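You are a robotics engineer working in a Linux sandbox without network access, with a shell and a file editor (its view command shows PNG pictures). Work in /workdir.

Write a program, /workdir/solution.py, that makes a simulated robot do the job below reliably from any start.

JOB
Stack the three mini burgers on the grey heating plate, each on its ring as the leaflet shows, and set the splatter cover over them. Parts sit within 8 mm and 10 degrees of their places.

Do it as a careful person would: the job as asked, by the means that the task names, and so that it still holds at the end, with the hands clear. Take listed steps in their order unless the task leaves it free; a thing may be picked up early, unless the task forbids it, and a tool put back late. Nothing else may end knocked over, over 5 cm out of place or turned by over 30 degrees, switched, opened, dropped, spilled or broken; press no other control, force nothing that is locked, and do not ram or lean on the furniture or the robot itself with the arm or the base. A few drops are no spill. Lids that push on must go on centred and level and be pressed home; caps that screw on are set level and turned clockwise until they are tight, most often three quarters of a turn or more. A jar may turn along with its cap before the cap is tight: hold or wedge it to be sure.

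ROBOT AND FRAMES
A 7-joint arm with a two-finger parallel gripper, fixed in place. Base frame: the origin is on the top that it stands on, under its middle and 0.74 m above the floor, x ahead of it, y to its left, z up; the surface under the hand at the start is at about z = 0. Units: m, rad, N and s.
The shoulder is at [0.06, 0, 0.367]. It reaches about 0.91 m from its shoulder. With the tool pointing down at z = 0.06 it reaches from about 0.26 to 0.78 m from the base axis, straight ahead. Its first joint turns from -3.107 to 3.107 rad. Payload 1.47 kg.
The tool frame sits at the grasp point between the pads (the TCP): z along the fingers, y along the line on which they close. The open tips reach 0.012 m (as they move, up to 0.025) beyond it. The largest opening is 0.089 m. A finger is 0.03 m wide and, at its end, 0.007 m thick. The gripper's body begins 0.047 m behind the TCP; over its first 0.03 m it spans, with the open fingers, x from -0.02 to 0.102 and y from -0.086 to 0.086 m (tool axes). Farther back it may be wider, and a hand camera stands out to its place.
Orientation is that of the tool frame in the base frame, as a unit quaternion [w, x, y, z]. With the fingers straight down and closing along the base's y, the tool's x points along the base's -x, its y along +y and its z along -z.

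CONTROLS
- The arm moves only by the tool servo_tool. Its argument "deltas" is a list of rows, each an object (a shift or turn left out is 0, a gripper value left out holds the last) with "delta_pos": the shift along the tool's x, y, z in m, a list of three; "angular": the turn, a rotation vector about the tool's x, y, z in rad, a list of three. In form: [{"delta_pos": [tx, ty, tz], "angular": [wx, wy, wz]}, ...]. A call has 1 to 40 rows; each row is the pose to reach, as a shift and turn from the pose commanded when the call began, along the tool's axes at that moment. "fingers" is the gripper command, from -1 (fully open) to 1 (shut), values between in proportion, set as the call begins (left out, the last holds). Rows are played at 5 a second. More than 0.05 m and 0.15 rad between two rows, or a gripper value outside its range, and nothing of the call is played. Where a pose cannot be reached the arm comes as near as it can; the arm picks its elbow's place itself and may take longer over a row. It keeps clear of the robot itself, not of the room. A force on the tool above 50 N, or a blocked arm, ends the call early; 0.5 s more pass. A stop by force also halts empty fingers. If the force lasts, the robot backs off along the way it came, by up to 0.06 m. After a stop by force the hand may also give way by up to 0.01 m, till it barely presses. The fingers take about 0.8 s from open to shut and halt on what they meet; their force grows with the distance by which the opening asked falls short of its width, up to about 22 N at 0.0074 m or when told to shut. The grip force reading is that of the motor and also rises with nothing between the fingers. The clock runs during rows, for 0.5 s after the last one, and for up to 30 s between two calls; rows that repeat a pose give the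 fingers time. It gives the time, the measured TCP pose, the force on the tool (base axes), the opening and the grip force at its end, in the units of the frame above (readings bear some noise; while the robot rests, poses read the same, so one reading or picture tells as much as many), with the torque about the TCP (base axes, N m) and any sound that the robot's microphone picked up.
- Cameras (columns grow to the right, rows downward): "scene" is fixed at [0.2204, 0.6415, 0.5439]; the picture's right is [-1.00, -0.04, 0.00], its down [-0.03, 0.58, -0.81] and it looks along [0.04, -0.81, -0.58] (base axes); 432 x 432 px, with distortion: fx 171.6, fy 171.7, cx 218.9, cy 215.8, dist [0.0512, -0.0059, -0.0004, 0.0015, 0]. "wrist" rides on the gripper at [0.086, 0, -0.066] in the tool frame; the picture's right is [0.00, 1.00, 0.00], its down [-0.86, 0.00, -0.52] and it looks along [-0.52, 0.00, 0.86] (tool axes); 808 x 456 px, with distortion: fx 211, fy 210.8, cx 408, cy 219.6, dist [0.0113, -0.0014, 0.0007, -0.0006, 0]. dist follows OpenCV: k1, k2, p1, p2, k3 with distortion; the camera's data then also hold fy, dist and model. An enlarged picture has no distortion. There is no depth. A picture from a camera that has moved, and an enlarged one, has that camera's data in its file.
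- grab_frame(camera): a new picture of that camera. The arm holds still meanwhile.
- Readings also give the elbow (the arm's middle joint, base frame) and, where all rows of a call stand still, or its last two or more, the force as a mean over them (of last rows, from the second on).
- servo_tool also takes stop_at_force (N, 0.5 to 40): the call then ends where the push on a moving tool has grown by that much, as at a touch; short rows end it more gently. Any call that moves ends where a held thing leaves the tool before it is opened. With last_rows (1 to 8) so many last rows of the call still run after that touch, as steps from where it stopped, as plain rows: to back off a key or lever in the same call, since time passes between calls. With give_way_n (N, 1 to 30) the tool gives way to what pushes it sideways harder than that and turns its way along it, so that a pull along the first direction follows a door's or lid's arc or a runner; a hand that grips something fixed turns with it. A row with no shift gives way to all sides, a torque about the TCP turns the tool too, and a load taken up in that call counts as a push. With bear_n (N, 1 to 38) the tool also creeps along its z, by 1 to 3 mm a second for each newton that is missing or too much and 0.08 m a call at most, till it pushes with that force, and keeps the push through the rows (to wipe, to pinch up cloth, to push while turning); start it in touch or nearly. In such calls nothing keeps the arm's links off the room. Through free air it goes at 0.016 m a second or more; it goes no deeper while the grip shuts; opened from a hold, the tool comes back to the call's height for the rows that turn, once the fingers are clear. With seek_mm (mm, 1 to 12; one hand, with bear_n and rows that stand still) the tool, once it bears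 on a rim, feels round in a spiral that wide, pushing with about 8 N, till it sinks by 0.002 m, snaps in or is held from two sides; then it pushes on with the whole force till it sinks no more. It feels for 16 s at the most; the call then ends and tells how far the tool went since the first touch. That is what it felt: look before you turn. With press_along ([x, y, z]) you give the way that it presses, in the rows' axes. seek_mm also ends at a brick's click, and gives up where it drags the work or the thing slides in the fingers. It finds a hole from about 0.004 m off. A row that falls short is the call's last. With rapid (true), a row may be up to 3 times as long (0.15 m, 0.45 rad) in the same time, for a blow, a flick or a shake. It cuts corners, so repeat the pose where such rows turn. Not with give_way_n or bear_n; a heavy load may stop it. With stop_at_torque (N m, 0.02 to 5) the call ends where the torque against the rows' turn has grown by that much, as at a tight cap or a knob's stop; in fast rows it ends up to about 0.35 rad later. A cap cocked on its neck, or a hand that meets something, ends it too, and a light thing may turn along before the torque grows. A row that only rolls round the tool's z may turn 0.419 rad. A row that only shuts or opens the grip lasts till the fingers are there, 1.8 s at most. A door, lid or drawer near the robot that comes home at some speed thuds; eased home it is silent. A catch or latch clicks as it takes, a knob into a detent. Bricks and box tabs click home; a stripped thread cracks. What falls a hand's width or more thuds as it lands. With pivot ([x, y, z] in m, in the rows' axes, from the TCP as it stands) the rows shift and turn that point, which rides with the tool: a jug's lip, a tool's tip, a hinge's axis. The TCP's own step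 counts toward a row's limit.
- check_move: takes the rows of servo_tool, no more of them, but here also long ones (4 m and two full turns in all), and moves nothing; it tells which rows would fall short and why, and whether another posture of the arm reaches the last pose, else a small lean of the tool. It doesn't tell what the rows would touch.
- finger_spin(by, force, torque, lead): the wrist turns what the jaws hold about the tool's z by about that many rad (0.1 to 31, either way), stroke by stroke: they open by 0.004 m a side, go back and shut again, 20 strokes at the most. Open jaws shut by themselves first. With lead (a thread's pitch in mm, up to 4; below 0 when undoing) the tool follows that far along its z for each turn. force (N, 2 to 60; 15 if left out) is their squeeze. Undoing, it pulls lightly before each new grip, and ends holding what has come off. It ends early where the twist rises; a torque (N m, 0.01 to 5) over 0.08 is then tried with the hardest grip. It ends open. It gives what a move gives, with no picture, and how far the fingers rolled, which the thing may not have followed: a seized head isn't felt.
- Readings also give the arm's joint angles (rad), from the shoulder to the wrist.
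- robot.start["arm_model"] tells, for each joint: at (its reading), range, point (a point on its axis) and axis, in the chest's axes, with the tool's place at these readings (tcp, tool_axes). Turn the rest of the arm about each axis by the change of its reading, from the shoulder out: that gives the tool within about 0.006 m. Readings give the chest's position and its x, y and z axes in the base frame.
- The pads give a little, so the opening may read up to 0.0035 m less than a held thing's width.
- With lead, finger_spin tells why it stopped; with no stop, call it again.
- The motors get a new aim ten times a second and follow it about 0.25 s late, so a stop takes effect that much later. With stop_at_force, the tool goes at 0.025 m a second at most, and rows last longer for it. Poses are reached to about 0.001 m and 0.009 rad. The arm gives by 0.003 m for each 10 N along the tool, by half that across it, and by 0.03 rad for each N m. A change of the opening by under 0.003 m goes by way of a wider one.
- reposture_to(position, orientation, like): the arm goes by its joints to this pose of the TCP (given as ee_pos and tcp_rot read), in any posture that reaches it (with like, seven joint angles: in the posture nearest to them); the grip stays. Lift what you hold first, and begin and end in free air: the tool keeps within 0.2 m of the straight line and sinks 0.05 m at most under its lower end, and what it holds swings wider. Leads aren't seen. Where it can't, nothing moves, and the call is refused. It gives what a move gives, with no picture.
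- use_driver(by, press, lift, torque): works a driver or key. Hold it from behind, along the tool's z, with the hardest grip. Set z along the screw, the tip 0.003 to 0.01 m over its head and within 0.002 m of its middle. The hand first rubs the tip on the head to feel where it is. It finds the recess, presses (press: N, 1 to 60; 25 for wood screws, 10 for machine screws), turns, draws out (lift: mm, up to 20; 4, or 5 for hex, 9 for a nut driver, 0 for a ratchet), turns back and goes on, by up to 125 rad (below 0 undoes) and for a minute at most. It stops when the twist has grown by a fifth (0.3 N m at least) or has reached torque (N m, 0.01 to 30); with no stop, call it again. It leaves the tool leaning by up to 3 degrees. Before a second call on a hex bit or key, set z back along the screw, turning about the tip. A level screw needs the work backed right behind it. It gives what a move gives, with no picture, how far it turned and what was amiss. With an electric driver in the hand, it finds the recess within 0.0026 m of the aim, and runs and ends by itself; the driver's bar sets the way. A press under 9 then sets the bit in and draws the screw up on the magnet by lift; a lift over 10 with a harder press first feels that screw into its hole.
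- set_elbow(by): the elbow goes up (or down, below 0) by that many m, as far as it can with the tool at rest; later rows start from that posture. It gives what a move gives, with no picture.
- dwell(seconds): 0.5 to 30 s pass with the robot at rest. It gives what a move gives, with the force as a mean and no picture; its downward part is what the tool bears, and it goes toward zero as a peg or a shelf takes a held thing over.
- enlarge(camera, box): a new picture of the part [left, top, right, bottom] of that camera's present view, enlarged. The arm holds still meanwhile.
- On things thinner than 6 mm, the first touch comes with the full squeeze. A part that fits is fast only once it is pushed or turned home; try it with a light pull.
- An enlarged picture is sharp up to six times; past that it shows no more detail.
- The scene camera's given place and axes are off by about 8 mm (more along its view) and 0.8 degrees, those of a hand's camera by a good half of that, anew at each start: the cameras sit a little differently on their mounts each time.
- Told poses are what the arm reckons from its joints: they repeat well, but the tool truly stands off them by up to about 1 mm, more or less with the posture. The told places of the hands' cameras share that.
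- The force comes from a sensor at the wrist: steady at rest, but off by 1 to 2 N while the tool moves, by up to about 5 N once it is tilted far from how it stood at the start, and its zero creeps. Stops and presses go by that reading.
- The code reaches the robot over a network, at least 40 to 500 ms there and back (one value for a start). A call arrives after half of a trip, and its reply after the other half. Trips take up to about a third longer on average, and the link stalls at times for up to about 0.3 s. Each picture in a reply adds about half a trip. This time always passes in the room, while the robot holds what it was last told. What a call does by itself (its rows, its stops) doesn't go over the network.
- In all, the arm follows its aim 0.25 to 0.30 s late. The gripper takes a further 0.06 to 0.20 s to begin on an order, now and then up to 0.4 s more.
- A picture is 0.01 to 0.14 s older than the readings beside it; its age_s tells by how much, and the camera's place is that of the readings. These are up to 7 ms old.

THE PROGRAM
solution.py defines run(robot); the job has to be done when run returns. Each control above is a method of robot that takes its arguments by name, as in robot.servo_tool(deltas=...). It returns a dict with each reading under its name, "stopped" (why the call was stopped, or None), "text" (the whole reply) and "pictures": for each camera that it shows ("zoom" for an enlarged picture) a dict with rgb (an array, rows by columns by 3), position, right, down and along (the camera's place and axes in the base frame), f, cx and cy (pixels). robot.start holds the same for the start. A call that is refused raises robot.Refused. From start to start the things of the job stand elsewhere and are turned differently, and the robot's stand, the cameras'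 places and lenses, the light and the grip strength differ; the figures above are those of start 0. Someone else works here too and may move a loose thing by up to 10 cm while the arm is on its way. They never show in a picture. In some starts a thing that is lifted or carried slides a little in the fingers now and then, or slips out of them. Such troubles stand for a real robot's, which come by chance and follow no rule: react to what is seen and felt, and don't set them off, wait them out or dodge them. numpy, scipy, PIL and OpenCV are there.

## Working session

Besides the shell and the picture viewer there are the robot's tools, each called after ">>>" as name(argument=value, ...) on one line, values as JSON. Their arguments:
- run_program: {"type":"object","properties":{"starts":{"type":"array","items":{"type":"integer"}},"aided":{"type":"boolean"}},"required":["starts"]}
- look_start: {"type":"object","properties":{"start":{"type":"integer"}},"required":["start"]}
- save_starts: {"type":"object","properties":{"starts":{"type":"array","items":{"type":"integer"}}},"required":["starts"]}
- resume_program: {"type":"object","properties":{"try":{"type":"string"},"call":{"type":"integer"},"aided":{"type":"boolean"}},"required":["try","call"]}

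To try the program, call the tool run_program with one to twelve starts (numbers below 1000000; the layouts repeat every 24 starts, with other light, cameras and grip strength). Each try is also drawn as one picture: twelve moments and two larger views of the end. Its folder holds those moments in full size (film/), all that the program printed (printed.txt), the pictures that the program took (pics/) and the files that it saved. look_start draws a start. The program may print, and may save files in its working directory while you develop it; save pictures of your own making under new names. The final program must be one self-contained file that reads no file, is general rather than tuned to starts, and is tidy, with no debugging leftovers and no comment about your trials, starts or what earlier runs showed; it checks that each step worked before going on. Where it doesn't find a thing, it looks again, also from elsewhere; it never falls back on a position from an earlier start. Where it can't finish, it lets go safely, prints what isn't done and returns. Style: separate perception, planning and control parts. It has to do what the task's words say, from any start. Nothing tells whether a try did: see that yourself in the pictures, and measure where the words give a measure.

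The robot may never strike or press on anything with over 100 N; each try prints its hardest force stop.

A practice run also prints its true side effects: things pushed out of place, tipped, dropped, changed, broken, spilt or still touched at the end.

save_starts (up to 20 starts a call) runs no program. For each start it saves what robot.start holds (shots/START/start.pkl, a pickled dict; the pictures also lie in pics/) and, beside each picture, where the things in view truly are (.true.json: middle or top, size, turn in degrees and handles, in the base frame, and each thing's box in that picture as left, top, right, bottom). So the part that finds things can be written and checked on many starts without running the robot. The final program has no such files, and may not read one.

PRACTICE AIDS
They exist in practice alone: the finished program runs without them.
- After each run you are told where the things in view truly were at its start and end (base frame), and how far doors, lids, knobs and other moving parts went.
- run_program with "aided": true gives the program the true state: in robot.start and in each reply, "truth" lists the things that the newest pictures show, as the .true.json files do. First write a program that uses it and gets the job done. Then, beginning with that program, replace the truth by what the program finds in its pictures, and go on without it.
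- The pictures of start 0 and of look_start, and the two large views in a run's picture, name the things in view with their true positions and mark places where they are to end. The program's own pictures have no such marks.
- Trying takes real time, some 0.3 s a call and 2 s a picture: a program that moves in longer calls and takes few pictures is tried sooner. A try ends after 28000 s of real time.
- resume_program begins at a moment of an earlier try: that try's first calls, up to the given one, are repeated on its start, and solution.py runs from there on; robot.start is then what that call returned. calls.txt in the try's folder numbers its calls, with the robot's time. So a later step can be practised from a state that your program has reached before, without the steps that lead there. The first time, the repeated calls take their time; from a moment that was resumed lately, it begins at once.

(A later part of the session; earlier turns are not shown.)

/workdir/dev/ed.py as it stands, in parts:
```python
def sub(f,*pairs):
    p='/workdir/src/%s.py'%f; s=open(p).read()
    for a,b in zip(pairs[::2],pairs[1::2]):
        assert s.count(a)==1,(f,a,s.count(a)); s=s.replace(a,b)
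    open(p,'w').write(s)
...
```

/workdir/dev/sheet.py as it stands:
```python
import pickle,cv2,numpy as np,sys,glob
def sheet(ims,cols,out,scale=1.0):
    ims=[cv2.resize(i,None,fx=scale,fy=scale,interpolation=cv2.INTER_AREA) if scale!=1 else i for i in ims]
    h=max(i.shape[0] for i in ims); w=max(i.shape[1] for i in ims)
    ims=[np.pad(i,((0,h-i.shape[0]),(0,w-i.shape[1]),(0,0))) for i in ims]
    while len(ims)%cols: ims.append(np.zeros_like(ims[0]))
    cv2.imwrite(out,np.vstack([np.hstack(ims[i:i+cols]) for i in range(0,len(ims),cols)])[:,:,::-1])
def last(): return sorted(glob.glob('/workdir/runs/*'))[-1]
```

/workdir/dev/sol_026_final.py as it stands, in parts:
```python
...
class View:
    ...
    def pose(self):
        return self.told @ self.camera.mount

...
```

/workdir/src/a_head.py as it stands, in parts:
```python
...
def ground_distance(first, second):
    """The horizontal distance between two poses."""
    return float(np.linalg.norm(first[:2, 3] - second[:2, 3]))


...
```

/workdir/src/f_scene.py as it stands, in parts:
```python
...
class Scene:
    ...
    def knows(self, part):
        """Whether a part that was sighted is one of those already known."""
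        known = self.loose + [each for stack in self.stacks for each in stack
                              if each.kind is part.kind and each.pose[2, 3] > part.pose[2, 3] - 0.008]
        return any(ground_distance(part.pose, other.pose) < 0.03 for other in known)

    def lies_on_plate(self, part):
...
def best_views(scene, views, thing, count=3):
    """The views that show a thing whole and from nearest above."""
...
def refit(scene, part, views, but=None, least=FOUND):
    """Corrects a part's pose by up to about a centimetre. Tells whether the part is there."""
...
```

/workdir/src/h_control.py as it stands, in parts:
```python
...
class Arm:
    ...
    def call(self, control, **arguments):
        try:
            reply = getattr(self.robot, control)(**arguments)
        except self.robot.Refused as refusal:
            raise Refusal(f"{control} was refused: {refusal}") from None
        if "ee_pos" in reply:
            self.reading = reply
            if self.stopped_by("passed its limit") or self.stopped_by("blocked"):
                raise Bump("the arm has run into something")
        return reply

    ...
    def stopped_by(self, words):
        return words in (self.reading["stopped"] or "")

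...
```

```bash
cd /workdir && cat src/g_plan.py
```

```text
# =============================================================================
# Planning
# =============================================================================

SHOULDER = np.array([0.06, 0.0])
# The grips that are tried, as steps of turn (in degrees), leans, and how far the fingers may stay
# short of the thing's middle: coarsely, then finely, then at the edge of what can be reached.
GRIP_GRIDS = ((15, np.arange(-4, 6) * 0.15, 0.0), (6, np.arange(-9, 13) * 0.075, 0.0),
              (10, np.arange(-6, 10) * 0.1, 0.009))
TIP_GAP = 0.0025        # between the fingertips and the underside of the part they hold
LEAST_ROOM = 0.001      # between the hand and anything else, beyond that thing's berth
SPARE_OPENING = 0.016
LOOK_HEIGHT = 0.10
ABOVE = 0.04
HOVER = 0.05
COVER_HOVER = 0.09
ROUTE_HEIGHTS = (0.0, 0.13, 0.17, 0.22, 0.28, 0.34)


def hand_down(position, yaw, lean=0.0):
    """The pose of a hand that points down with its camera toward yaw; lean raises the camera."""
    return level_pose(*position, yaw) @ make_pose(turn=(0, -lean, 0)) @ np.diag([1, -1, -1, 1.0])


def hand_out(bearing, radius, z, lean=0.0, twist=0.0):
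    """A hand at this bearing and distance from the shoulder; untwisted, its camera is outside."""
    x, y = SHOULDER + radius * np.array([np.cos(bearing), np.sin(bearing)])
    return turned(hand_down((x, y, z), bearing, lean), -twist)


def bearing_of(pose):
    return float(np.arctan2(pose[1, 3] - SHOULDER[1], pose[0, 3] - SHOULDER[0]))


def twist_of(tool):
    """How far the wrist is turned from having the camera outside."""
    return wrap(yaw_of(tool) - bearing_of(tool))


def raised(pose, height):
    return shifted(pose, (0, 0, height))


def backed(tool, way):
    """A tool pose drawn back along the fingers."""
    return tool @ make_pose((0, 0, -way))


@lru_cache(maxsize=None)
def hand_points(opening):
    """Points on the fingers and on the gripper's body, in the tool frame."""
    z, inner, outer = np.array(finger_sections(opening))[::-1].T
    xs = np.linspace(-FINGER_WIDTH / 2, FINGER_WIDTH / 2, 5)
    levels = [*(z[-1] - np.array([0, 0.005, 0.012, 0.024, 0.036, 0.048])), PALM, z[0]]
    fingers = [lattice(xs, np.outer((-1, 1), (np.interp(level, z, inner),
                                              np.interp(level, z, outer))).ravel(), [level])
               for level in levels]
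    body = [rectangle(most - least, width, level, 0.016) + ((least + most) / 2, 0, 0)
            for level, least, most, width in HAND_SLICES]
    palm = lattice((-0.005, 0.018), np.linspace(-0.04, 0.04, 5), [HAND_SLICES[0][0]])
    return np.vstack(fingers + body + [palm])


def body_points(kind):
    """Points on a carried thing, in its own frame."""
    _, _, _, length, width, height, _ = kind.boxes[0]
    return np.vstack([circle(width / 2, z, 16) if kind.round else rectangle(length, width, z, 0.015)
                      for z in (0, height)])


def turns(axis, angles):
    """The rotations about the y (1) or z (2) axis by these angles."""
    return Rotation.from_rotvec(np.outer(angles, np.eye(3)[axis])).as_matrix()


def roll_and_bend(rotations):
    """The angles of rotations that are a turn about z and then one about y."""
    return (np.arctan2(-rotations[:, 0, 1], rotations[:, 1, 1]),
            np.arctan2(-rotations[:, 2, 0], rotations[:, 2, 2]))


class Kinematics:
    """The arm's chain of joints. Standing straight, they turn about z and y by turns."""

    def __init__(self, start):
        model, chest = start["arm_model"], np.array(start["chest position"])
        self.home, self.limits = np.array(model["at"]), np.array(model["range"])
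        self.points, self.axes = np.array(model["point"]) + chest, unit(np.array(model["axis"]))
        self.tool = make_pose(model["tcp"] + chest, turn_of(np.array(model["tool_axes"]).T))
        self.straight, points = self.chain(np.zeros(7))
        self.shoulder = points[1]
        self.upper_arm, self.forearm, self.hand = np.diff(
            [points[1], points[3], points[5], self.straight[:3, 3]], axis=0)

    def chain(self, joints):
        """The tool's pose, and a point on each joint's axis."""
        pose, points = np.eye(4), []
        for point, axis, angle in zip(self.points, self.axes, joints - self.home):
            points.append(pose[:3, :3] @ point + pose[:3, 3])
            turn = make_pose(turn=axis * angle)
            turn[:3, 3] = point - turn[:3, :3] @ point
            pose = pose @ turn
        return pose @ self.tool, np.array(points)

    def postures(self, tool):
        """The elbow-up joint angles that reach a pose, one row for each roll of the last joint."""
        q7 = wrap(np.arange(120) * np.pi / 60 - twist_of(tool))
        hand = tool[:3, :3] @ self.straight[:3, :3].T @ turns(2, -q7)
        span = tool[:3, 3] - hand @ self.hand - self.shoulder
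        along, hinge = unit(span), hand[:, :, 1]
        (upper, fore), (upper_angle, fore_angle) = zip(*[
            (np.hypot(x, z), np.arctan2(x, z)) for x, _, z in (self.upper_arm, self.forearm)])
        with np.errstate(invalid="ignore"):
            q4 = np.arccos(((span ** 2).sum(1) - upper ** 2 - fore ** 2) / (2 * upper * fore))
            q4 = np.where(np.isnan(q4), -9.0, q4 + upper_angle - fore_angle)
            x, _, z = (self.upper_arm + turns(1, q4) @ self.forearm).T
            span_angle = np.arctan2(x, z)
            # The elbow swings round the span till the forearm is square to the wrist's hinge.
            square = np.cross(along, hinge)
            slant = np.tan(q4 - span_angle) * np.linalg.norm(square, axis=1)
            cosine = -(along * hinge).sum(1) / slant
            sine = np.sqrt(1 - cosine ** 2) * np.where(square[:, 2] < 0, 1, -1)
        down = cosine[:, None] * np.cross(unit(square), along) + sine[:, None] * unit(square)
        valid = np.isfinite(sine) & (q4 > 0) & (down[:, 2] < 0)
        frames = np.stack([down, np.cross(along, down), along], -1)[valid]
        hand, q4, q7 = hand[valid], q4[valid], q7[valid]
        if not valid.any():
            return np.empty((0, 7))
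        arm = frames @ turns(1, -span_angle[valid])
        q3 = wrap(np.arctan2(arm[:, 2, 1], -arm[:, 2, 0]), np.pi)
        q1, q2 = roll_and_bend(arm @ turns(2, -q3))
        q5, q6 = roll_and_bend((arm @ turns(1, q4)).transpose(0, 2, 1) @ hand)
        joints = np.c_[q1, q2, q3, q4, q5, q6, q7]
        least, most = self.limits.T
        return joints[np.all((joints > least + 0.08) & (joints < most - 0.08), axis=1)]

    def solve(self, tool, like=None, loyalty=0.15):
        """The easiest joint angles that reach a pose, not far from those given, or None."""
        postures = self.postures(tool)
        cost = strain_of(postures)
        if like is not None:
            cost += loyalty * np.abs(postures - like).sum(1)
        return postures[cost.argmin()] if len(postures) else None

    def choices(self, tool, like):
        """The easy postures for a pose that differ in the roll of the wrist, the easiest first."""
        postures, chosen = self.postures(tool), []
        cost = strain_of(postures) + 0.03 * np.abs(postures - like).sum(1)
        for index in cost.argsort():
            differs = all(abs(postures[index, 4] - other[4]) > 2 for other in chosen)
            if differs and cost[index] < cost.min() + 1:
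                chosen.append(postures[index])
        return chosen


def strain_of(joints):
    """Dislike of an elbow swung aside, a rolled wrist, and a folded or stretched arm."""
    _, q2, q3, q4, q5, _, _ = np.abs(joints).T
    return (q3 * (0.2 + 2 * q2) + 0.1 * q5 + 3 * np.maximum(0, q5 - 2.65)
            + 5 * np.maximum(0, q4 - 2.97) + 2 * np.maximum(0, 0.9 - q4))


def is_like(joints, other):
    """Whether the arm gets from one posture to the other without a swing of its elbow or wrist."""
    first, second = (np.array([q2 * np.cos(q3), q2 * np.sin(q3), q4, q5, q6, q7 / 1.5])
                     for _, q2, q3, q4, q5, q6, q7 in (joints, other))
    return np.abs(first - second).max() < 0.8


@dataclass
class Load:
    """A thing in the hand, and its pose in the tool frame."""
    thing: Thing
    pose: np.ndarray


class Planner:
    """Chooses grips, ways to set down, viewpoints and routes that keep clear of the scene."""

    def __init__(self, kinematics, scene):
        self.kinematics, self.scene = kinematics, scene
        self.shunned = []

    def shun(self, tool, dislike=1.0):
        """Takes note of a tool pose at which something has gone wrong."""
        self.shunned.append((tool, dislike))

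    def room(self, tool, opening, load=None, but=None):
        """The clearance of the hand, with its load, at a pose."""
        points = hand_points(round(opening, 3))
        if load is not None:
            points = np.vstack([points, transform(load.pose, body_points(load.thing.kind))])
        return self.scene.clearance(transform(tool, points), load.thing if load else but)

    def arm_room(self, joints):
        """The clearance of the forearm and the wrist."""
        points = self.kinematics.chain(joints)[1]
        balls = np.vstack([np.linspace(*points[3:5], 5), np.linspace(*points[5:7], 3)])
        return self.scene.clearance(balls, radii=0.06)

    def strain(self, *tools):
        """How awkward it is to pass through these poses in one posture; endless if it cannot be."""
        worst, last = 0.0, None
        for tool in tools:
            joints = self.kinematics.solve(tool, last)
            if joints is None or self.arm_room(joints) < 0 \
                    or last is not None and not is_like(joints, last):
                return np.inf
            failures = sum(dislike for other, dislike in self.shunned
                           if np.less(difference(tool, other), (0.02, 0.2)).all())
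            worst, last = max(worst, strain_of(joints) + failures), joints
        return worst

    def cheapest(self, options, thing, place, lift, leave, later=lambda key: 0.0):
        """The best of some (cost, tool pose, key) options for holding a thing at a place.

        The fingers must be able to open and shut there. The hand, full or empty, must be able
        to come and go as leave tells. A pose may be lifted a little to clear what lies under the
        fingertips. later tells by an option's key what it will cost afterwards.
        Returns the cost and the pose.
        """
        shut, wide = thing.kind.width, thing.kind.width + SPARE_OPENING
        least = min(LEAST_ROOM, thing.kind.height / 8)
        best = (np.inf, None)
        for cost, lowest, key in sorted(options, key=lambda option: option[0]):
            if cost >= best[0]:
                break
            cost += later(key)
            height = 0.0
            while height <= lift and cost < best[0]:
                tool = shifted(lowest, place[:3, 2] * height)
                lack = least - min(self.room(tool, opening, but=thing) for opening in (shut, wide))
                if lack < 0:
                    break
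                height += max(lack + 0.0001, 0.0007)
            else:
                continue
            load = Load(thing, inverse(tool) @ place)
            room = min(self.room(leave(tool, way), wide, load if way > 0.02 else None, thing)
                       for way in (0.005, 0.015, 0.03, HOVER, 0.07, 0.09))
            cost += 100 * height + 100 * max(0, 0.006 - room)
            if room > least and cost < best[0]:
                cost += self.strain(leave(tool, HOVER), tool)
                if cost < best[0]:
                    best = (cost, tool)
        return best

    def grip(self, thing, goal=None, near=None):
        """The tool pose for gripping a thing so that it can be set down on a goal, or None."""
        kind = thing.kind
        gap, lift = TIP_GAP, min(0.004, kind.height - TIP_GAP - 0.004)
        if kind is COVER:
            gap += KNOB_FOOT
        elif kind is CHEDDAR:
            gap, lift = -TIP_GAP, TIP_GAP + 0.002

        @lru_cache(maxsize=None)
        def later(key):
            if goal is None:
                return 0.0
            return self.set_down(Load(thing, inverse(grip_pose(kind, gap, *key))), goal)[0]

        for step, leans, short in GRIP_GRIDS:
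            options = []
            yaws = np.radians(np.arange(0, 360, 90 if kind.square else step))
            for yaw, lean in itertools.product(yaws, leans):
                tool = thing.pose @ grip_pose(kind, gap, yaw, lean, short)
                cost = abs(lean) * (1.2 if lean > 0 else 1.6) + posture_cost(tool, near)
                if kind is COVER:
                    cost += abs(np.cos(yaw))
                options.append((cost, tool, (yaw if kind is COVER else 0.0, lean, short)))
            tool = self.cheapest(options, thing, thing.pose, lift, backed, later)[1]
            if tool is not None:
                return tool
        return None

    def set_down(self, load, goal, near=None):
        """The cost and the tool pose for setting a load on a goal, turned as its shape allows."""
        thing = load.thing
        step = 180 if thing.kind is COVER else 90 if thing.kind.square else 15
        tools = [turned(goal, yaw) @ inverse(load.pose)
                 for yaw in np.radians(np.arange(0, 360, step))]
        options = [(posture_cost(tool, near), tool, None) for tool in tools]
        return self.cheapest(options, thing, goal, 0.006, raised)

    def viewpoint(self, tool, opening):
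        """A pose above a grip, and aside if it can be, that shows the thing at another angle."""
        aside = [tool[:3, 1] * 0.06, tool[:3, 1] * -0.06, tool[:3, 0] * -0.05, np.zeros(3)]
        poses = [shifted(backed(tool, height), shift * (1, 1, 0))
                 for height in (LOOK_HEIGHT, LOOK_HEIGHT + 0.05, HOVER) for shift in aside]
        for pose in poses:
            if self.room(pose, opening) > 0.02 and self.strain(pose) < 0.5:
                return pose
        return backed(tool, HOVER)

    def parking_places(self, part):
        """The nearest places on bare table where a part is out of the way and easy to grip."""
        cells = CELLS[::4, ::4][cv2.erode(self.scene.table.astype(np.uint8), np.ones((31, 31)),
                                          borderValue=0)[::4, ::4] > 0]
        radius = np.linalg.norm(cells[:, :2] - SHOULDER, axis=1)
        cells = cells[(radius > 0.25) & (radius < 0.62) & (cells[:, 0] > 0)]
        room = np.min([thing.distance(cells + (0, 0, 0.002)) - 0.05 * (thing.kind.height > 0.05)
                       for thing in self.scene.things(but=part)], axis=0)
        cost = np.linalg.norm(cells - part.pose[:3, 3], axis=1) + 20 * np.maximum(0, 0.06 - room)
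        return [level_pose(*cells[index]) for index in cost.argsort()[:40:8] if room[index] > 0.035]

    def line_is_clear(self, start, goal, opening, load):
        """Whether a straight way is no tighter than its ends, or wide enough anyway."""
        count = int(np.linalg.norm(goal[:3, 3] - start[:3, 3]) / 0.015) + 3
        rooms = [self.room(between(start, goal, part), opening, load)
                 for part in np.linspace(0, 1, count)]
        return min(rooms) > min(0.015, rooms[0], rooms[-1]) - 0.002

    def way_out(self, tool, opening, load):
        """A pose a little nearer to the open air that the hand can slide to."""
        outward = tool[:2, 3] - SHOULDER
        aside = unit(outward) * np.clip(0.4 - np.linalg.norm(outward), -0.06, 0.06)
        up = np.clip(0.35 - tool[2, 3], 0, 0.06)
        least = min(0.02, self.room(tool, opening, load))
        for pose in (shifted(tool, shift) for shift in ((*aside, up), (0, 0, up), (*aside, 0))):
            if self.room(pose, opening, load) >= least \
                    and self.line_is_clear(tool, pose, opening, load):
                return pose
        return tool

    def least_room(self, start, goal, opening, load):
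        """The clearance that a sweep has to keep: a safe one, or nearly that at its ends."""
        return min(0.02, self.room(start, opening, load), self.room(goal, opening, load)) - 0.003

    def sweep_is_clear(self, start, goal, opening, load, least):
        for joints in np.linspace(start, goal, int(np.abs(goal - start).max() / 0.07) + 3):
            if self.room(self.kinematics.chain(joints)[0], opening, load) < least \
                    or self.arm_room(joints) < min(0.0, self.arm_room(start) - 0.002):
                return False
        return True

    def route(self, joints, goal, opening, load):
        """The lowest clear route to a pose as a list of joint angles, or None."""
        solve, start = self.kinematics.solve, self.kinematics.chain(joints)[0]
        least = self.least_room(start, goal, opening, load)
        bearing = (bearing_of(start) + bearing_of(goal)) / 2
        twist = (twist_of(start) + twist_of(goal)) / 2
        ends = self.kinematics.choices(goal, joints)
        for end, z, upright in itertools.product(ends, ROUTE_HEIGHTS, (True, False)):
            first, last = (None if z < pose[2, 3] + 0.01 else
                           solve(raised(pose, z - pose[2, 3]) if upright
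                                 else backed(pose, (pose[2, 3] - z) / pose[2, 2]), like, 1.0)
                           for pose, like in ((start, joints), (goal, end)))
            halfway = (joints + end) / 2
            for radius in (None, 0.4, 0.3) if z else (None,):
                middle = radius and solve(hand_out(bearing, radius, z, 0, twist), halfway)
                route = [via for via in (first, middle, last, end) if via is not None]
                if all(self.sweep_is_clear(a, b, opening, load, least)
                       for a, b in zip([joints] + route, route)):
                    return route
        return None


def grip_pose(kind, gap, yaw, lean, short):
    """The tool's pose in a thing's frame for a grip with the lowest point of the tips at gap."""
    # A leaning finger meets the thing near the lower corner of its tip.
    along = min(FINGER_WIDTH / 2, 0.003 / max(1e-6, abs(np.sin(lean))))
    contact = (np.sign(lean) * (along - FINGER_WIDTH / 2), 0, tip_reach(kind.width))
    spot = (-np.sign(lean) * short, 0, gap + along * abs(np.sin(lean)))
    return level_pose(0, 0, 0, yaw) @ hand_down(spot, 0.0, lean) @ make_pose(np.negative(contact))


def posture_cost(tool, near):
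    """Dislike of a twisted or sideways tipped hand, and of leaving a pose already taken."""
    cost = 0.06 * twist_of(tool) ** 2 + 1.5 * abs(tool[2, 1])
    if near is not None:
        cost += 0.8 * np.linalg.norm(turn_of(inverse(near) @ tool))
    return cost
```

```bash
cd /workdir && cat src/i_steps.py; cat dev/wrap.py; cat dev/build.py
```

```text
# =============================================================================
# The job's steps
# =============================================================================

SURVEY_BEARINGS = np.array([-1.4, -0.7, 0.0, 0.7, 1.4])
SEATING_OFFSETS = ((0, 0, 0, 0), (0, 0.0025, 0, 0), (0, -0.0025, 0, 0), (0.0025, 0, 0, 0),
                   (-0.0025, 0, 0, 0), (0, 0, 0, 0.018), (0, 0, 0, -0.018))
LOADED_ROLL = 0.6
MOST_MOVES, MOST_TROUBLES_IN_A_ROW = 60, 7


class Job:
    """Surveys the table, builds the burgers layer by layer and covers them."""

    def __init__(self, robot):
        self.arm, self.scene = Arm(robot), Scene()
        self.planner = Planner(Kinematics(robot.start), self.scene)
        self.load = None
        self.settings = Counter()       # how often a part was set on each (ring, layer)
        self.doubted = []               # the places that have seemed to have moved
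        self.covered = False

    # ---- Moving about ----

    def go(self, goal):
        """Brings the hand to a pose through free air. A pose that led to a bump is given up."""
        try:
            arrived = self.head_for(goal)
        except Bump:
            self.planner.shun(goal, np.inf)
            self.arm.slide(self.planner.way_out(self.arm.tool, self.arm.opening, self.load))
            raise
        if not arrived:
            self.planner.shun(goal)
            raise Trouble("the hand does not get where it should")

    def head_for(self, goal):
        """Tries straight ways and routes to a pose. Tells whether the hand got there."""
        arm, planner = self.arm, self.planner
        for attempt in range(6):
            posture = planner.kinematics.solve(goal, arm.joints)
            if posture is None:
                break
            near = difference(arm.tool, goal)[0] < 0.16 and is_like(posture, arm.joints)
            if near and attempt != 1 \
                    and planner.line_is_clear(arm.tool, goal, arm.opening, self.load):
                arrived = arm.slide(goal)
            else:
                route = planner.route(arm.joints, goal, arm.opening, self.load)
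                arrived = route is not None and self.travel(route)
                if not arrived and (attempt or route is None):
                    arm.slide(planner.way_out(arm.tool, arm.opening, self.load))
            self.check_load()
            if arrived:
                return True
        return False

    def travel(self, route):
        """Moves the joints straight from posture to posture. Tells whether the hand got there.

        The arm takes wide turns, and with a load also rolls of the wrist, only in stages.
        Where it refuses a stage, or has strayed into a posture from which that is not safe,
        the tool slides along the way that was planned.
        """
        arm, planner, chain = self.arm, self.planner, self.planner.kinematics.chain
        postures = [arm.joints]
        for goal in route:
            change = np.abs(goal - postures[-1])
            stages = int(max(change[0], change[4] / LOADED_ROLL if self.load else 0)) + 1
            postures += list(np.linspace(postures[-1], goal, stages + 1)[1:])
        for start, goal in zip(postures, postures[1:]):
            tool = chain(goal)[0]
            least = planner.least_room(arm.tool, tool, arm.opening, self.load)
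            if not (planner.sweep_is_clear(arm.joints, goal, arm.opening, self.load, least)
                    and arm.swing(tool, goal)):
                way = np.linspace(start, goal, int(np.abs(goal - start).max() / 0.3) + 2)[1:]
                if not all(arm.slide(chain(joints)[0]) for joints in way):
                    return False
            self.check_load()
            if not arm.is_at(tool, 0.008):
                return False
        return True

    def look_from(self, poses):
        """Views from those of the poses that the hand can get to."""
        planner, views = self.planner, []
        for pose in poses:
            if planner.room(pose, self.arm.opening) > 0.02 and planner.strain(pose) < np.inf:
                with suppress(Trouble):
                    self.go(pose)
                    views.append(self.arm.look())
        return views

    def look_round(self, radius, z, lean, twist=0.0):
        """Views from a row of bearings, beginning at the nearer end."""
        bearings = SURVEY_BEARINGS[::-1] if bearing_of(self.arm.tool) > 0 else SURVEY_BEARINGS
        return self.look_from(hand_out(bearing, radius, z, lean, twist) for bearing in bearings)

    def look_at_plate(self, count=4):
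        """Views of the plate from different sides and heights."""
        poses = []
        for along, z, twist, lean in ((0.0, 0.23, 0.0, 0.3), (0.06, 0.17, -1.6, 0.0),
                                      (0.0, 0.16, 0.0, 0.0), (-0.06, 0.17, 1.6, 0.0))[:count]:
            spot = self.scene.plate.pose @ make_pose((along, 0, 0))
            radius = max(np.linalg.norm(spot[:2, 3] - SHOULDER), 0.26 + 0.25 * lean)
            poses.append(hand_out(bearing_of(spot), radius, z, lean, twist))
        return self.look_from(poses)

    # ---- Finding things ----

    def survey(self):
        """Finds all things anew. The first time, it also calibrates the camera."""
        arm, scene = self.arm, self.scene
        first = not arm.camera.calibrated
        arm.set_fingers(WIDEST_OPENING)
        if first:
            self.go(hand_out(bearing_of(arm.tool), 0.44, 0.39, 0.45))
        views = self.look_round(0.44, 0.39, 0.45)
        if len(views) < 2:
            raise Trouble("the table cannot be surveyed")
        if first:
            arm.camera.balance(views)
            scene.plate = Thing(PLATE, sight_plate(scene, views))
            read_furniture(scene, views)
            read_cover(scene, views)
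        views += self.measure_plate(views, calibrate=first)
        arm.camera.calibrated = True
        read_furniture(scene, views)
        read_cover(scene, views)
        complete = read_parts(scene, views)
        while self.drop_disturbed(views):
            complete = read_parts(scene, views)
        for radius, z, lean, twist in ((0.28, 0.24, 0.0, -1.5), (0.58, 0.36, 0.5, 0.0)):
            if not complete:
                views += self.look_round(radius, z, lean, twist)
                complete = read_parts(scene, views)

    def measure_plate(self, wide_views, calibrate=False):
        """Measures the plate's pose, given views from afar. Returns the close views it took."""
        scene = self.scene
        if not calibrate:
            rough = sight_plate(scene, wide_views)
            turn = wrap(yaw_of(rough) - yaw_of(scene.plate.pose), np.pi)
            scene.move_plate(level_pose(*rough[:3, 3], yaw_of(scene.plate.pose) + turn))
        views = self.look_at_plate()
        if len(views) < 2:
            raise Trouble("the plate cannot be seen from near")
        fit = fit_plate(views + wide_views, scene.plate.pose, calibrate)
        if fit.support < FOUND:
            raise Trouble("the plate's outline does not fit")
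        scene.move_plate(read_dots(views, fit.pose) if calibrate else fit.pose)
        return views

    def drop_disturbed(self, views):
        """Takes the top parts that are no longer in their places off the burgers' lists."""
        scene, disturbed = self.scene, False
        if scene.plate.heights(scene.cover.pose[None, :3, 3])[0]:
            return False
        for ring, stack in enumerate(scene.stacks):
            if not stack:
                continue
            top = Thing(stack[-1].kind, stack[-1].pose)
            if any(ground_distance(top.pose, part.pose) < 0.055 for part in scene.loose):
                continue
            nearest = best_views(scene, views, top, 2)
            if refit(scene, top, nearest, but=stack[-1]):
                moved = ground_distance(top.pose, scene.next_place(ring)) > MOST_OFFSET
            else:
                moved = all(is_gone(scene, top, view) for view in nearest)
            if moved:
                stack.pop()
                disturbed = True
        return disturbed

    def check_place(self, view, goal):
        """Raises a Trouble if a view shows that the plate or the burger under a goal has moved.

        A place that a survey has confirmed since it was doubted is not doubted again.
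        """
        confirmed = any(difference(place, goal)[0] < 0.002 for place in self.doubted)
        if not confirmed and has_moved(self.scene, goal, view, self.load):
            self.doubted.append(goal)
            raise Trouble("the plate or a burger is not where it was")

    def find(self, thing, views):
        """Corrects a part's or the cover's pose from close views. Tells whether it is there."""
        if thing.kind is not COVER:
            return refit(self.scene, thing, views)
        pose = locate_cover(self.scene, views, thing.pose)
        if pose is not None:
            thing.pose = pose
        return pose is not None

    # ---- Handling a thing ----

    def plan_grip(self, thing, goal, near=None):
        grip = self.planner.grip(thing, goal, near)
        if grip is None:
            raise Trouble(f"there is no way to grip the {thing.kind.name}")
        return grip

    def approach(self, thing, goal):
        """Brings the open hand just above a thing, looking twice on the way. Returns the grip."""
        arm, opening = self.arm, thing.kind.width + SPARE_OPENING
        for _ in range(3):
            grip = self.plan_grip(thing, goal)
            self.go(self.planner.viewpoint(grip, arm.opening))
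            far = arm.look()
            follow_parts(self.scene, far)
            if not self.find(thing, [far]):
                break
            if ground_distance(thing.pose, arm.tool) > 0.13:
                continue
            grip = self.plan_grip(thing, goal, grip)
            arm.set_fingers(opening)
            self.go(backed(grip, ABOVE))
            close, before = arm.look(), thing.pose
            if not self.find(thing, [close]):
                self.planner.shun(grip)
                follow_parts(self.scene, close)
            elif ground_distance(thing.pose, before) < 0.006 and self.find(thing, [far, close]):
                return self.plan_grip(thing, goal, grip)
        raise Trouble(f"the {thing.kind.name} is not where it was")

    def pick(self, thing, grip):
        """Grips a thing, lifts it and checks that it came along."""
        arm, kind = self.arm, thing.kind
        self.go(backed(grip, ABOVE))
        short = arm.feel_to(grip)
        if short > 0.004:
            self.planner.shun(grip)
            arm.slide(backed(grip, HOVER))
            raise Trouble(f"a finger met something at the {kind.name}")
        arm.squeeze(kind.width - kind.squeeze)
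        in_hand = inverse(arm.tool) @ thing.pose
        in_hand[1, 3] = 0.0
        self.load = Load(thing, in_hand)
        try:
            self.check_load()
            self.carry(backed(grip, HOVER))
        except Lost:
            self.planner.shun(grip)
            raise

    def check_load(self):
        """Raises a Trouble if the fingers have lost their load."""
        if self.load is not None and not self.arm.holds():
            name = self.load.thing.kind.name
            self.let_go()
            raise Lost(f"the {name} is not in the hand")

    def carry(self, goal):
        """Takes the load a short, straight way."""
        for _ in range(3):
            arrived = self.arm.slide(goal)
            self.check_load()
            if arrived:
                return
        self.planner.shun(goal)
        raise Trouble("the hand does not get where it should")

    def look_at_load(self):
        """Looks how the load sits in the hand, and returns the view."""
        self.check_load()
        view = self.arm.look()
        self.load.pose = locate_held(view, self.load.thing.kind, self.load.pose)
        return view

    def let_go(self):
        """Opens the hand and notes its load as lying under it."""
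        arm, thing = self.arm, self.load.thing
        pose = arm.tool @ self.load.pose
        arm.set_fingers(thing.kind.width + SPARE_OPENING)
        foot = COVER.outline[COVER.outline[:, 2] == 0] if thing.kind is COVER else np.zeros((1, 3))
        height = np.median(self.scene.ground(transform(pose, foot), but=thing))
        thing.pose, self.load = level_pose(*pose[:2, 3], height, yaw_of(pose)), None

    def plan_set_down(self, goal, near=None):
        tool = self.planner.set_down(self.load, goal, near)[1]
        if tool is None:
            raise Trouble(f"there is no way to set the {self.load.thing.kind.name} down")
        return tool

    def put(self, goal):
        """Carries the load to a goal, sets it down gently and returns a view from above."""
        arm, thing = self.arm, self.load.thing
        tool = self.plan_set_down(goal)
        height = COVER_HOVER if thing.kind is COVER else HOVER
        self.go(raised(tool, height))
        view = self.look_at_load()
        self.check_place(view, goal)
        tool = self.plan_set_down(goal, tool)
        if thing.kind is COVER:
            self.carry(raised(tool, height))
        self.lower(tool)
        self.let_go()
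        arm.slide(raised(arm.tool, HOVER))
        return arm.look()

    def lower(self, tool):
        """Lowers the load till it rests. A cover that meets the plate's rim is tried aside."""
        cover = self.load.thing.kind is COVER
        place = tool @ self.load.pose
        tries = [(offset, 0.004) for offset in SEATING_OFFSETS if cover] + [((0, 0, 0, 0), 0.012)]
        for offset, allowed in tries:
            aim = place @ level_pose(*offset) @ inverse(self.load.pose)
            self.carry(raised(aim, 0.018))
            if self.feel_down(raised(aim, 0.0003)) < allowed:
                return
            self.carry(raised(aim, 0.018))
        self.planner.shun(tool)
        self.carry(raised(tool, COVER_HOVER if cover else HOVER))
        raise Trouble(f"the {self.load.thing.kind.name} met something on its way down")

    def feel_down(self, goal):
        """Feels the load's way to a goal. Tells how far it stayed short."""
        for _ in range(4):
            short = self.arm.feel_to(goal)
            if short < 0.001 or not self.arm.load_stirred():
                break
            self.check_load()
        return short

    def transfer(self, thing, goal):
        """Moves a thing to a goal and looks where it came to lie."""
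        grip = self.approach(thing, goal)
        if self.adopt(thing):
            self.arm.slide(backed(self.arm.tool, 0.02))
            return
        self.pick(thing, grip)
        view = self.put(goal)
        if not self.find(thing, [view]):
            raise Lost(f"the {thing.kind.name} is not where it was set down")
        self.adopt(thing)

    # ---- The burgers and the cover ----

    def open_rings(self):
        """The rings that still lack their part of the leaflet's present step."""
        stacks = self.scene.stacks
        layer = min(map(len, stacks))
        return [ring for ring, recipe in enumerate(RECIPES)
                if len(stacks[ring]) == layer < len(recipe)]

    def adopt(self, thing):
        """Counts a thing as done if it sits well in a place that waits for it."""
        scene = self.scene
        if thing.kind is COVER:
            seat = raised(scene.plate.pose, PLATE_FLOOR)
            self.covered = sits_at(thing, seat, 0.004, np.pi)
            return self.covered
        for ring in self.open_rings():
            stack = scene.stacks[ring]
            tolerance = min(0.003 + 0.001 * self.settings[ring, len(stack)], MOST_OFFSET - 0.001)
            if RECIPES[ring][len(stack)] is thing.kind \
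                    and sits_at(thing, scene.next_place(ring), tolerance, np.pi / 2):
                scene.loose.remove(thing)
                stack.append(thing)
                return True
        return False

    def next_move(self):
        """The next part to move and its goal. What lies astray on the plate goes first."""
        scene, planner = self.scene, self.planner
        strays = [part for part in scene.loose if scene.lies_on_plate(part)]
        moves = [(part, ring) for ring in self.open_rings() for part in strays or scene.loose
                 if part.kind is RECIPES[ring][len(scene.stacks[ring])]
                 and all(ground_distance(other.pose, scene.next_place(ring)) > 0.062
                         for other in strays if other is not part)]
        moves.sort(key=lambda move: ground_distance(move[0].pose, scene.next_place(move[1])))
        for part, ring in moves:
            if planner.grip(part, scene.next_place(ring)) is not None:
                self.settings[ring, len(scene.stacks[ring])] += 1
                return part, scene.next_place(ring)
        wanted = [part for part, _ in moves]
        in_the_way = [other for part in wanted for other in scene.loose
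                      if ground_distance(part.pose, other.pose) < 0.14 and other not in wanted]
        for part in strays + wanted + in_the_way:
            for place in planner.parking_places(part):
                if planner.grip(part, place) is not None:
                    return part, place
        raise Trouble("no part for the next step can be found or gripped")

    def step(self):
        """Does the next move of the job."""
        if self.open_rings():
            self.transfer(*self.next_move())
        elif self.drop_disturbed(self.look_at_plate(1)):
            raise Trouble("a burger has been disturbed")
        else:
            self.transfer(self.scene.cover, raised(self.scene.plate.pose, PLATE_FLOOR))

    def unload(self):
        """Sets down whatever the hand still holds, where it does no harm."""
        if self.load is None:
            return
        thing = self.load.thing
        for place in [thing.pose] + self.planner.parking_places(thing):
            try:
                if self.load is not None:
                    self.put(place)
            except Trouble as trouble:
                print(f"Setting down failed: {trouble}.")
        if self.load is not None:
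            with suppress(Trouble):
                self.arm.feel_to(raised(self.arm.tool, -0.1))
            self.let_go()

    def withdraw(self):
        """Takes the empty hand well above the table."""
        try:
            self.go(hand_out(bearing_of(self.arm.tool), 0.4, 0.32, 0.2))
        except Trouble:
            with suppress(Trouble):
                self.arm.slide(raised(self.arm.tool, 0.1))

    def work(self):
        """Works till the cover is on, surveying the table anew after a trouble."""
        surveyed, troubles = False, 0
        for _ in range(MOST_MOVES):
            try:
                if not surveyed:
                    self.survey()
                    surveyed = True
                self.step()
                troubles = 0
            except Trouble as trouble:
                print(f"Trouble: {trouble}.")
                troubles += 1
                surveyed = surveyed and isinstance(trouble, Lost)
                self.unload()
            if self.covered or troubles == MOST_TROUBLES_IN_A_ROW:
                break
        self.withdraw()

    def report(self):
        if self.covered:
            print("Done: the three burgers are stacked and covered.")
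            return
        for ring, (recipe, stack) in enumerate(zip(RECIPES, self.scene.stacks), 1):
            lacking = ", ".join(kind.name for kind in recipe[len(stack):])
            if lacking:
                print(f"Not done: burger {ring} lacks {lacking}.")
        print("Not done: the cover is not in its place.")


def sits_at(thing, place, tolerance, period):
    """Whether a thing lies level at a place, and turned to it if it is not round."""
    turn = wrap(yaw_of(thing.pose) - yaw_of(place), period)
    return (ground_distance(thing.pose, place) < tolerance and tilt_of(thing.pose) < 0.08
            and abs(thing.pose[2, 3] - place[2, 3]) < 0.003
            and (abs(turn) < 0.09 or not (thing.kind.square or thing.kind is COVER)))


def run(robot):
    job = Job(robot)
    job.work()
    job.report()


# ---- dev logging ----
import pickle as _pk, time as _tm, traceback as _tb
_LOG=[]; _STATE={'t':0,'truth':None}
_NM={'mini bun base':BASE,'mini bun top':TOP,'mini patty':PATTY,'chicken fillet':CHICKEN,'onion ring':ONION,'tomato slice':TOMATO,'cheddar square':CHEDDAR,'heating plate':PLATE,'splatter cover':COVER}
_f=open('dev.txt','w')
def _say(*a): print('%6.1f'%_STATE['t'],*a,file=_f,flush=True)
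_print=print
def print(*a,**k):
    if 'file' not in k: _say('PRINT',*a)
    _print(*a,**k)
class _Proxy:
    def __init__(s,r): s.r=r; s.start=r.start; s.Refused=r.Refused; _LOG.append(('start',{},_strip(r.start)))
    def __getattr__(s,n):
        def f(**k):
            try: rep=getattr(s.r,n)(**k)
            except s.r.Refused as e: _LOG.append((n,k,str(e))); _say('REFUSED',n,e); raise
            _LOG.append((n,k,_strip(rep))); _STATE['t']=rep.get('time_s',_STATE['t']); _STATE['n']=len(_LOG)-1
            if rep.get('truth'): _STATE['truth']=rep['truth']
            if rep.get('stopped') or rep.get('sound'): _say('#%d STOP'%(len(_LOG)-1),n,rep.get('stopped'),rep.get('sound'),rep.get('wrist_force'))
            return rep
        return f
def _strip(rep):
    d=dict(rep); d['pictures']={k:dict(p,rgb=cv2.imencode('.png',np.asarray(p['rgb']),[16,1])[1]) for k,p in (rep.get('pictures') or {}).items()}; return d
def _err(kind,pose):
    T=[t for t in _STATE['truth'] or [] if _NM.get(t['name']) is kind]
    c=transform(pose,(0,0,kind.height/2)); s='at %s tilt %.0f'%(c.round(4),np.degrees(tilt_of(pose)))
    if T:
        t=min(T,key=lambda t:np.linalg.norm(c-t['centre'])); s+=' ERR %s true tilt %s'%(((c-t['centre'])*1000).round(1),t['tilt'])
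        if kind.square or kind in (COVER,PLATE): s+=' yawerr %.1f'%np.degrees(wrap(yaw_of(pose)-np.radians(t['yaw']),np.pi/2))
    return s
_fo=fit_outline
def fit_outline(*a,**k):
    f=_fo(*a,**k); _STATE.setdefault('fits',[]).append(f); return f
def _sup(pose):
    F=_STATE.pop('fits',[]); m=[f for f in F if pose is not None and np.allclose(f.pose,pose,atol=1e-6)]
    return ('sup %.2f sight %.2f'%(m[-1].support,m[-1].sight)) if m else 'sups %s'%[round(f.support,2) for f in F[-5:]]
def _hook(name,after):
    o=getattr(Job,name)
    def g(self,*a,**k):
        _STATE.pop('fits',None)
        try: r=o(self,*a,**k)
        except Trouble: _say('#%s'%_STATE.get('n'),name,'raised',_sup(None)); raise
        after(self,r,*a,**k); return r
    setattr(Job,name,g)
_hook('find',lambda s,r,t,v: _say('#%d find'%_STATE['n'],t.kind.name,len(v),r,_err(t.kind,t.pose),_sup(t.pose if r else None)))
_hook('look_at_load',lambda s,r: _say('#%d held'%_STATE['n'],(s.load.pose[:3,3]*1000).round(1),'w',s.arm.opening,'g',s.arm.reading['grip_force'],_err(s.load.thing.kind,s.arm.tool@s.load.pose),_sup(s.arm.tool@s.load.pose)))
_hook('next_move',lambda s,r: _say('MOVE',r[0].kind.name,r[0].pose[:3,3].round(3),'->',r[1][:3,3].round(4)))
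_hook('approach',lambda s,r,t,g: _say('grip twist %.2f lean %.2f'%(twist_of(r),np.arcsin((inverse(t.pose)@r)[2,0])),'in hand',((inverse(r)@t.pose)[:3,3]*1000).round(1)))
_og=Arm.squeeze
def _g(s,o):
    _og(s,o); _say('squeeze %.4f'%o,s.opening,s.reading['grip_force'])
Arm.squeeze=_g
_of=Arm.feel_to
def _ft(s,g):
    r=_of(s,g)
    if r: _say('short %.4f'%r)
    return r
Arm.feel_to=_ft
_hook('let_go',lambda s,r: _say('let go twist %.2f'%twist_of(s.arm.tool),s.arm.joints.round(2),s.arm.reading['wrist_force']))
_hook('adopt',lambda s,r,t: r and _say('adopted',t.kind.name))
_hm=has_moved
def has_moved(scene,goal,view,load):
    _STATE.pop('fits',None); r=_hm(scene,goal,view,load); F=_STATE.pop('fits',[])
    if F:
        b=min([scene.plate]+[s[-1] for s in scene.stacks if s],key=lambda t:difference(t.pose,F[-1].pose)[0])
        _say('place',r,b.kind.name,((F[-1].pose-b.pose)[:2,3]*1000).round(1),'turn %.3f sup %.2f sight %.2f'%(difference(F[-1].pose,b.pose)[1],F[-1].support,F[-1].sight))
    return r
_hook('survey',lambda s,r: _say('SURVEY',len(s.scene.loose),'plate',_err(PLATE,s.scene.plate.pose),'mount',s.arm.camera.mount[:3,3].round(4),turn_of(s.arm.camera.mount).round(4)))
def _dump(s,r):
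    _STATE['ns']=_STATE.get('ns',0)+1
    _pk.dump([(t.kind.name,t.pose) for t in s.scene.things()]+[('table',s.scene.table)],open('scene%d.pkl'%_STATE['ns'],'wb'))
_hook('survey',_dump)
_run=run
def run(robot):
    try: _run(_Proxy(robot))
    except Exception: _say(_tb.format_exc()); raise
    finally: _say('cpu',_tm.process_time()); _pk.dump(_LOG,open('replay.pkl','wb'))
import glob,sys
s=''.join(open(f).read() for f in sorted(glob.glob('/workdir/src/*.py')))
if 'final' not in sys.argv: s+=open('/workdir/dev/wrap.py').read()
for a in sys.argv[1:]:
    if a!='final': s+=open('/workdir/dev/%s.py'%a).read()
open('/workdir/solution.py','w').write(s); compile(s,'solution.py','exec'); print(len(s.splitlines()),'lines')
```

```bash
cd /workdir && grep -h "STOP" runs/02[2-8]_*/dev.txt 2>/dev/null | sed -E 's/^ *[0-9.]+ #[0-9]+ STOP //; s/\[[-0-9., ]+\]$//; s/[0-9]+(\.[0-9]+)?/N/g' | sort | uniq -c | sort -rn | head -20; ls runs | tail -30; cat dev/simplan.py; cat dev/t_flat.py
```

```text
     84 servo_tool stopped in row N: the held thing left the tool; the commanded pose is now the measured one None 
     23 servo_tool stopped in row N: the force on the tool passed its limit at N N (the readings are from after the stop); the commanded pose is now the measured one None 
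     22 servo_tool stopped in row N: the force on the tool changed by as much as was asked; the commanded pose now lies on the row's line, as far along as the tool got None 
     10 reposture_to the held thing left the tool; the commanded pose is now the measured one None 
     10 reposture_to the force on the tool passed its limit at N N (the readings are from after the stop); the commanded pose is now the measured one None 
025_start157
025_start159
025_start163
025_start165
025_start167
026_start200
026_start201
026_start202
026_start203
026_start204
026_start205
026_start206
026_start207
026_start208
026_start209
026_start210
026_start211
027_start208
028_start208
028_start212
028_start213
028_start214
028_start215
028_start216
028_start217
028_start218
028_start219
028_start220
028_start221
028_start232
"""offline run of the job's planning with perfect perception. usage: simplan.py run-globs"""
exec(open('/workdir/dev/load.py').read())
KN={k.name:k for k in NAMES.values()}; KN['stand']=STAND
def load_scene(d,n=1):
    sc=Scene()
    for name,pose in pickle.load(open(d+'/scene%d.pkl'%n,'rb')):
        if name=='table': sc.table=pose; continue
        t=Thing(KN[name],pose)
        if t.kind in PARTS: sc.loose.append(t)
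        elif t.kind is PLATE: sc.plate=t
        elif t.kind is COVER: sc.cover=t
        elif t.kind is LEAFLET: sc.leaflet=t
        elif t.kind is not STAND: sc.boards.append(t)
    return sc
class FakeArm:
    def __init__(s,K): s.K=K; s.tool=hand_out(0,.44,.39,.45); s.joints=K.solve(s.tool); s.opening=.089; s.reading={'stopped':None}; s.log=[]
    def slide(s,g):
        q=s.K.solve(g,s.joints); s.tool=g
        if q is not None and not is_like(q,s.joints): s.log.append('X!')
        if q is None: s.log.append('X')
        else: s.joints=q; s.log.append('s')
        return True
    def feel_to(s,g): s.slide(g); return 0.0
    def swing(s,t,q): s.tool,s.joints=t,q; s.log.append('W'); return True
    def set_fingers(s,o): s.opening=o
    def squeeze(s,o): s.opening=o+.003
    def load_stirred(s): return False
    def is_at(s,p,t=.003): return True
    def holds(s): return True
    def look(s): return None
follow_parts=lambda *a: None; locate_held=lambda v,k,p: p
_wo=Planner.way_out
def _w(s,*a): print('   way out'); return _wo(s,*a)
Planner.way_out=_w
class Sim(Job):
    def find(s,t,v): return True
    def check_place(s,v,g): pass
    def drop_disturbed(s,v): return False
    def survey(s): raise SystemExit
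    def approach(s,t,g):
        r=Job.approach(s,t,g); s.info='%-14s %s tilt %2.0f grip tw %5.2f ln %5.2f'%(t.kind.name,t.pose[:2,3].round(2),np.degrees(tilt_of(t.pose)),twist_of(r),np.arcsin((inverse(t.pose)@r)[2,0])); return r
    def let_go(s):
        s.info+=' | put tw %5.2f q %s'%(twist_of(s.arm.tool),s.arm.joints.round(1)); Job.let_go(s)
def simulate(d,verbose):
    class R: start=pickle.load(open('/workdir/shots/0/start.pkl','rb'))
    j=Sim(R); j.scene=j.planner.scene=load_scene(d); j.arm=FakeArm(j.planner.kinematics); t00=time.time(); n=0; mx=0
    while not j.covered and n<30:
        t0=time.time(); j.arm.log=[]; n+=1; j.info=''
        try: j.step()
        except Trouble as e: print(os.path.basename(d),'move',n,'TROUBLE',e,j.info); return j
        if verbose: print(n,j.info,''.join(j.arm.log),'%.1fs'%(time.time()-t0))
        elif 'X' in j.arm.log: print('   unreachable',n,j.info,''.join(j.arm.log))
    print(os.path.basename(d),'moves',n,'covered',j.covered,'cpu %.0f'%(time.time()-t00)); return j
if sys.argv[0].endswith('simplan.py'):
    for a in sys.argv[1:]:
        for d in sorted(glob.glob('/workdir/runs/%s*'%a)):
            if os.path.exists(d+'/scene1.pkl'): simulate(d,'-v' in sys.argv)
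exec(open('/workdir/dev/simplan.py').read())
L,V=replay('028_start212'); sc=load_scene('/workdir/runs/028_start212',2)
ids=[i for i in V.ids if 225<i<247]; print(ids)
views=[V[i] for i in ids]
for z in (0.018,0.004):
    for s,k,p in find_parts(Chart(views,z,sc.screens()),sc.table):
        if k is CHEDDAR: print(z,round(s,2),p[:3,3])
    for part in sight_parts(sc,views,z):
        if part.kind is CHEDDAR:
            b=best_views(sc,views,part); p0=part.pose
            r=[fit_outline(b,CHEDDAR,turned(p0,t),ROUGH,0.012,sc.screens()) for t in np.radians((0,30,60))]
            print([v.n for v in b],[(f.pose[:3,3].round(3).tolist(),round(f.support,2),round(f.sight,2)) for f in r]); print(refit(sc,part,b),part.pose[:3,3])
ims=[crop(v,(0.147,0.337,0.002),0.08,200) for v in views]
cv2.imwrite('/workdir/pics/v.png',np.hstack(ims)[...,::-1])
ch=Chart(views,0.018,sc.screens()); i,j=int((0.147+.3)/CELL),int((0.337+.96)/CELL)
print(sc.table[i,j],dict(zip(COLOURS,ch.shares[i,j].round(2))))
print([(round(s,2),k.name,p[:2,3].round(3)) for s,k,p in find_parts(ch,sc.table)])
for v in views:
    px=v.project(np.array([[0.147,0.337,0.004]]))[0][None]; print(v.n,v.shows(px,screens=sc.screens()),v.tones_of(v.colours_at(px)).round(2),COLOURS[v.shares_of(v.colours_at(px)).argmax()])
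```

```bash
cd /workdir && cat > /tmp/e.py <<'EOF'
exec(open('/workdir/dev/ed.py').read())
sub('f_scene',
'''        known = self.loose + [each for stack in self.stacks for each in stack
                              if each.kind is part.kind and each.pose[2, 3] > part.pose[2, 3] - 0.008]
        return any(ground_distance(part.pose, other.pose) < 0.03 for other in known)
''',
'''        stacked = [each for stack in self.stacks for each in stack
                   if each.kind is part.kind and each.pose[2, 3] > part.pose[2, 3] - 0.008]
        return any(ground_distance(part.pose, other.pose) < 0.03 for other in self.loose + stacked)
''',
'''            if wanted[part.kind] > 0 and not scene.knows(part) \\
                    and refit(scene, part, best_views(scene, views, part)) and not scene.knows(part):
''',
'''            if wanted[part.kind] <= 0 or scene.knows(part):
                continue
            if refit(scene, part, best_views(scene, views, part)) and not scene.knows(part):
''')
sub('h_control',
'''            if self.stopped_by("passed its limit") or self.stopped_by("blocked"):
''',
'''            blocked = self.stopped_by("blocked") and not self.stopped_by("near the robot's body")
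            if blocked or self.stopped_by("passed its limit"):
''')
EOF
cat dev/ed.py; python /tmp/e.py; awk 'length>100{print FILENAME": "FNR}' src/*.py; cat dev/load.py
```

```text
def sub(f,*pairs):
    p='/workdir/src/%s.py'%f; s=open(p).read()
    for a,b in zip(pairs[::2],pairs[1::2]):
        assert s.count(a)==1,(f,a,s.count(a)); s=s.replace(a,b)
    open(p,'w').write(s)
def cut(f,a,b,new):
    """replace from start of a up to start of b"""
    p='/workdir/src/%s.py'%f; s=open(p).read(); i=s.index(a); j=s.index(b,i+1) if b else len(s)
    open(p,'w').write(s[:i]+new+s[j:])
"""exec all of src/*.py into one namespace; helpers for logs"""
import sys,glob,pickle,json,os,time
sys.path.insert(0,'/workdir/dev')
for _f in sorted(glob.glob('/workdir/src/*.py')): exec(compile(open(_f).read(),_f,'exec'))
from sheet import sheet
np.set_printoptions(precision=4,suppress=True,linewidth=170)
def qpose(p,q):
    T=np.eye(4); T[:3,:3]=Rotation.from_quat([q[1],q[2],q[3],q[0]]).as_matrix(); T[:3,3]=p; return T
NAMES={'mini bun base':BASE,'mini bun top':TOP,'mini patty':PATTY,'chicken fillet':CHICKEN,'onion ring':ONION,'tomato slice':TOMATO,'cheddar square':CHEDDAR,'heating plate':PLATE,'splatter cover':COVER,'bun board':BUN_BOARD,'fillings board':FILLING_BOARD,'leaflet':LEAFLET}
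def true_thing(t):
    k=NAMES.get(t['name'])
    if k is None: return None
    c=t['centre']; z=c[2]-k.height/2 if k in PARTS else (0 if c[2]-t['size'][2]/2<0.002 else c[2]-t['size'][2]/2)
    if k in PARTS and t['tilt']==0:
        for s in (0,.006,.01,.018): 
            if abs(z-s)<.0008: z=s
    T=level_pose(c[0],c[1],z,np.radians(t['yaw']))
    if k is LEAFLET: T=T@make_pose((0,-0.096,0))
    th=Thing(k,T); th.tilt=t['tilt']; th.centre=np.array(c); return th
def old_log(d):
    for p,m,ref in pickle.load(open('/workdir/dev/ds.pkl','rb')):
        if d in p:
            L=pickle.load(open('/workdir/'+p,'rb')); cam=Camera(); cam.mount=make_pose(m[:3],m[3:]); V=[]
            for q in L:
                v=View(cam,q,qpose(q['ee'],q['rot']),q['width']); v.tag=q['tag']; v.truth=[x for x in map(true_thing,q['truth'] or []) if x]; V.append(v)
            cam.balance([v for v in V if v.tag=='survey']); return V
OLD=['009_start0/','009_start7/','009_start10/','009_start20/','009_start22/','006_start0/','008_start0/']
def u8(v,gain=1.0): return np.clip(v.rgb*gain,0,255).astype(np.uint8)
def crop(v,centre,half=0.045,size=260,draw=(),dots=(),gain=1.2):
    c,d=v.project(np.array([centre])); c=c[0]; h=half*v.focus[0]/d[0]; s=size/2/h
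    im=cv2.warpAffine(u8(v,gain),np.array([[s,0,size/2-s*c[0]],[0,s,size/2-s*c[1]]]),(size,size),flags=cv2.INTER_CUBIC)
    for P,col in draw:
        uv=((v.project(P)[0]-c)*s+size/2); cv2.polylines(im,[cv2.convexHull(np.clip(uv*8,-1e6,1e6).astype(np.int32))],True,col,1,cv2.LINE_AA,3)
    for uv,col in dots:
        for p in (uv-c)*s+size/2: cv2.circle(im,(int(p[0]),int(p[1])),1,col,-1)
    return im
import re
def replay(run,mount=None):
    """list of (control,args,reply); views dict by call number"""
    d=sorted(glob.glob('/workdir/runs/%s*'%run))[0] if not run.startswith('/') else run
    L=pickle.load(open(d+'/replay.pkl','rb')); cam=Camera()
    if mount is None:
        m=re.search(r'mount \[(.*?)\] \[(.*?)\]',open(d+'/dev.txt').read())
        if m: cam.mount=make_pose([float(x) for x in m[1].split()],[float(x) for x in m[2].split()])
    else: cam.mount=mount
    class Lazy(dict):
        def __missing__(s,i):
            rep=L[i][2]; p=dict(rep['pictures']['wrist']); p['rgb']=cv2.imdecode(p['rgb'],1)
            st=next(L[j][2] for j in range(i,-1,-1) if isinstance(L[j][2],dict) and 'ee_pos' in L[j][2])
            v=View(cam,p,qpose(st['ee_pos'],st['tcp_rot']),st['width']); v.n=i; v.state=st
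            v.truth=[x for x in map(true_thing,rep.get('truth') or []) if x]; s[i]=v; return v
    V=Lazy(); V.ids=[i for i,(n,k,r) in enumerate(L) if n=='grab_frame']; V.cam=cam
    cam.balance([V[i] for i in V.ids[:5]]); cam.calibrated=True
    return L,V
```

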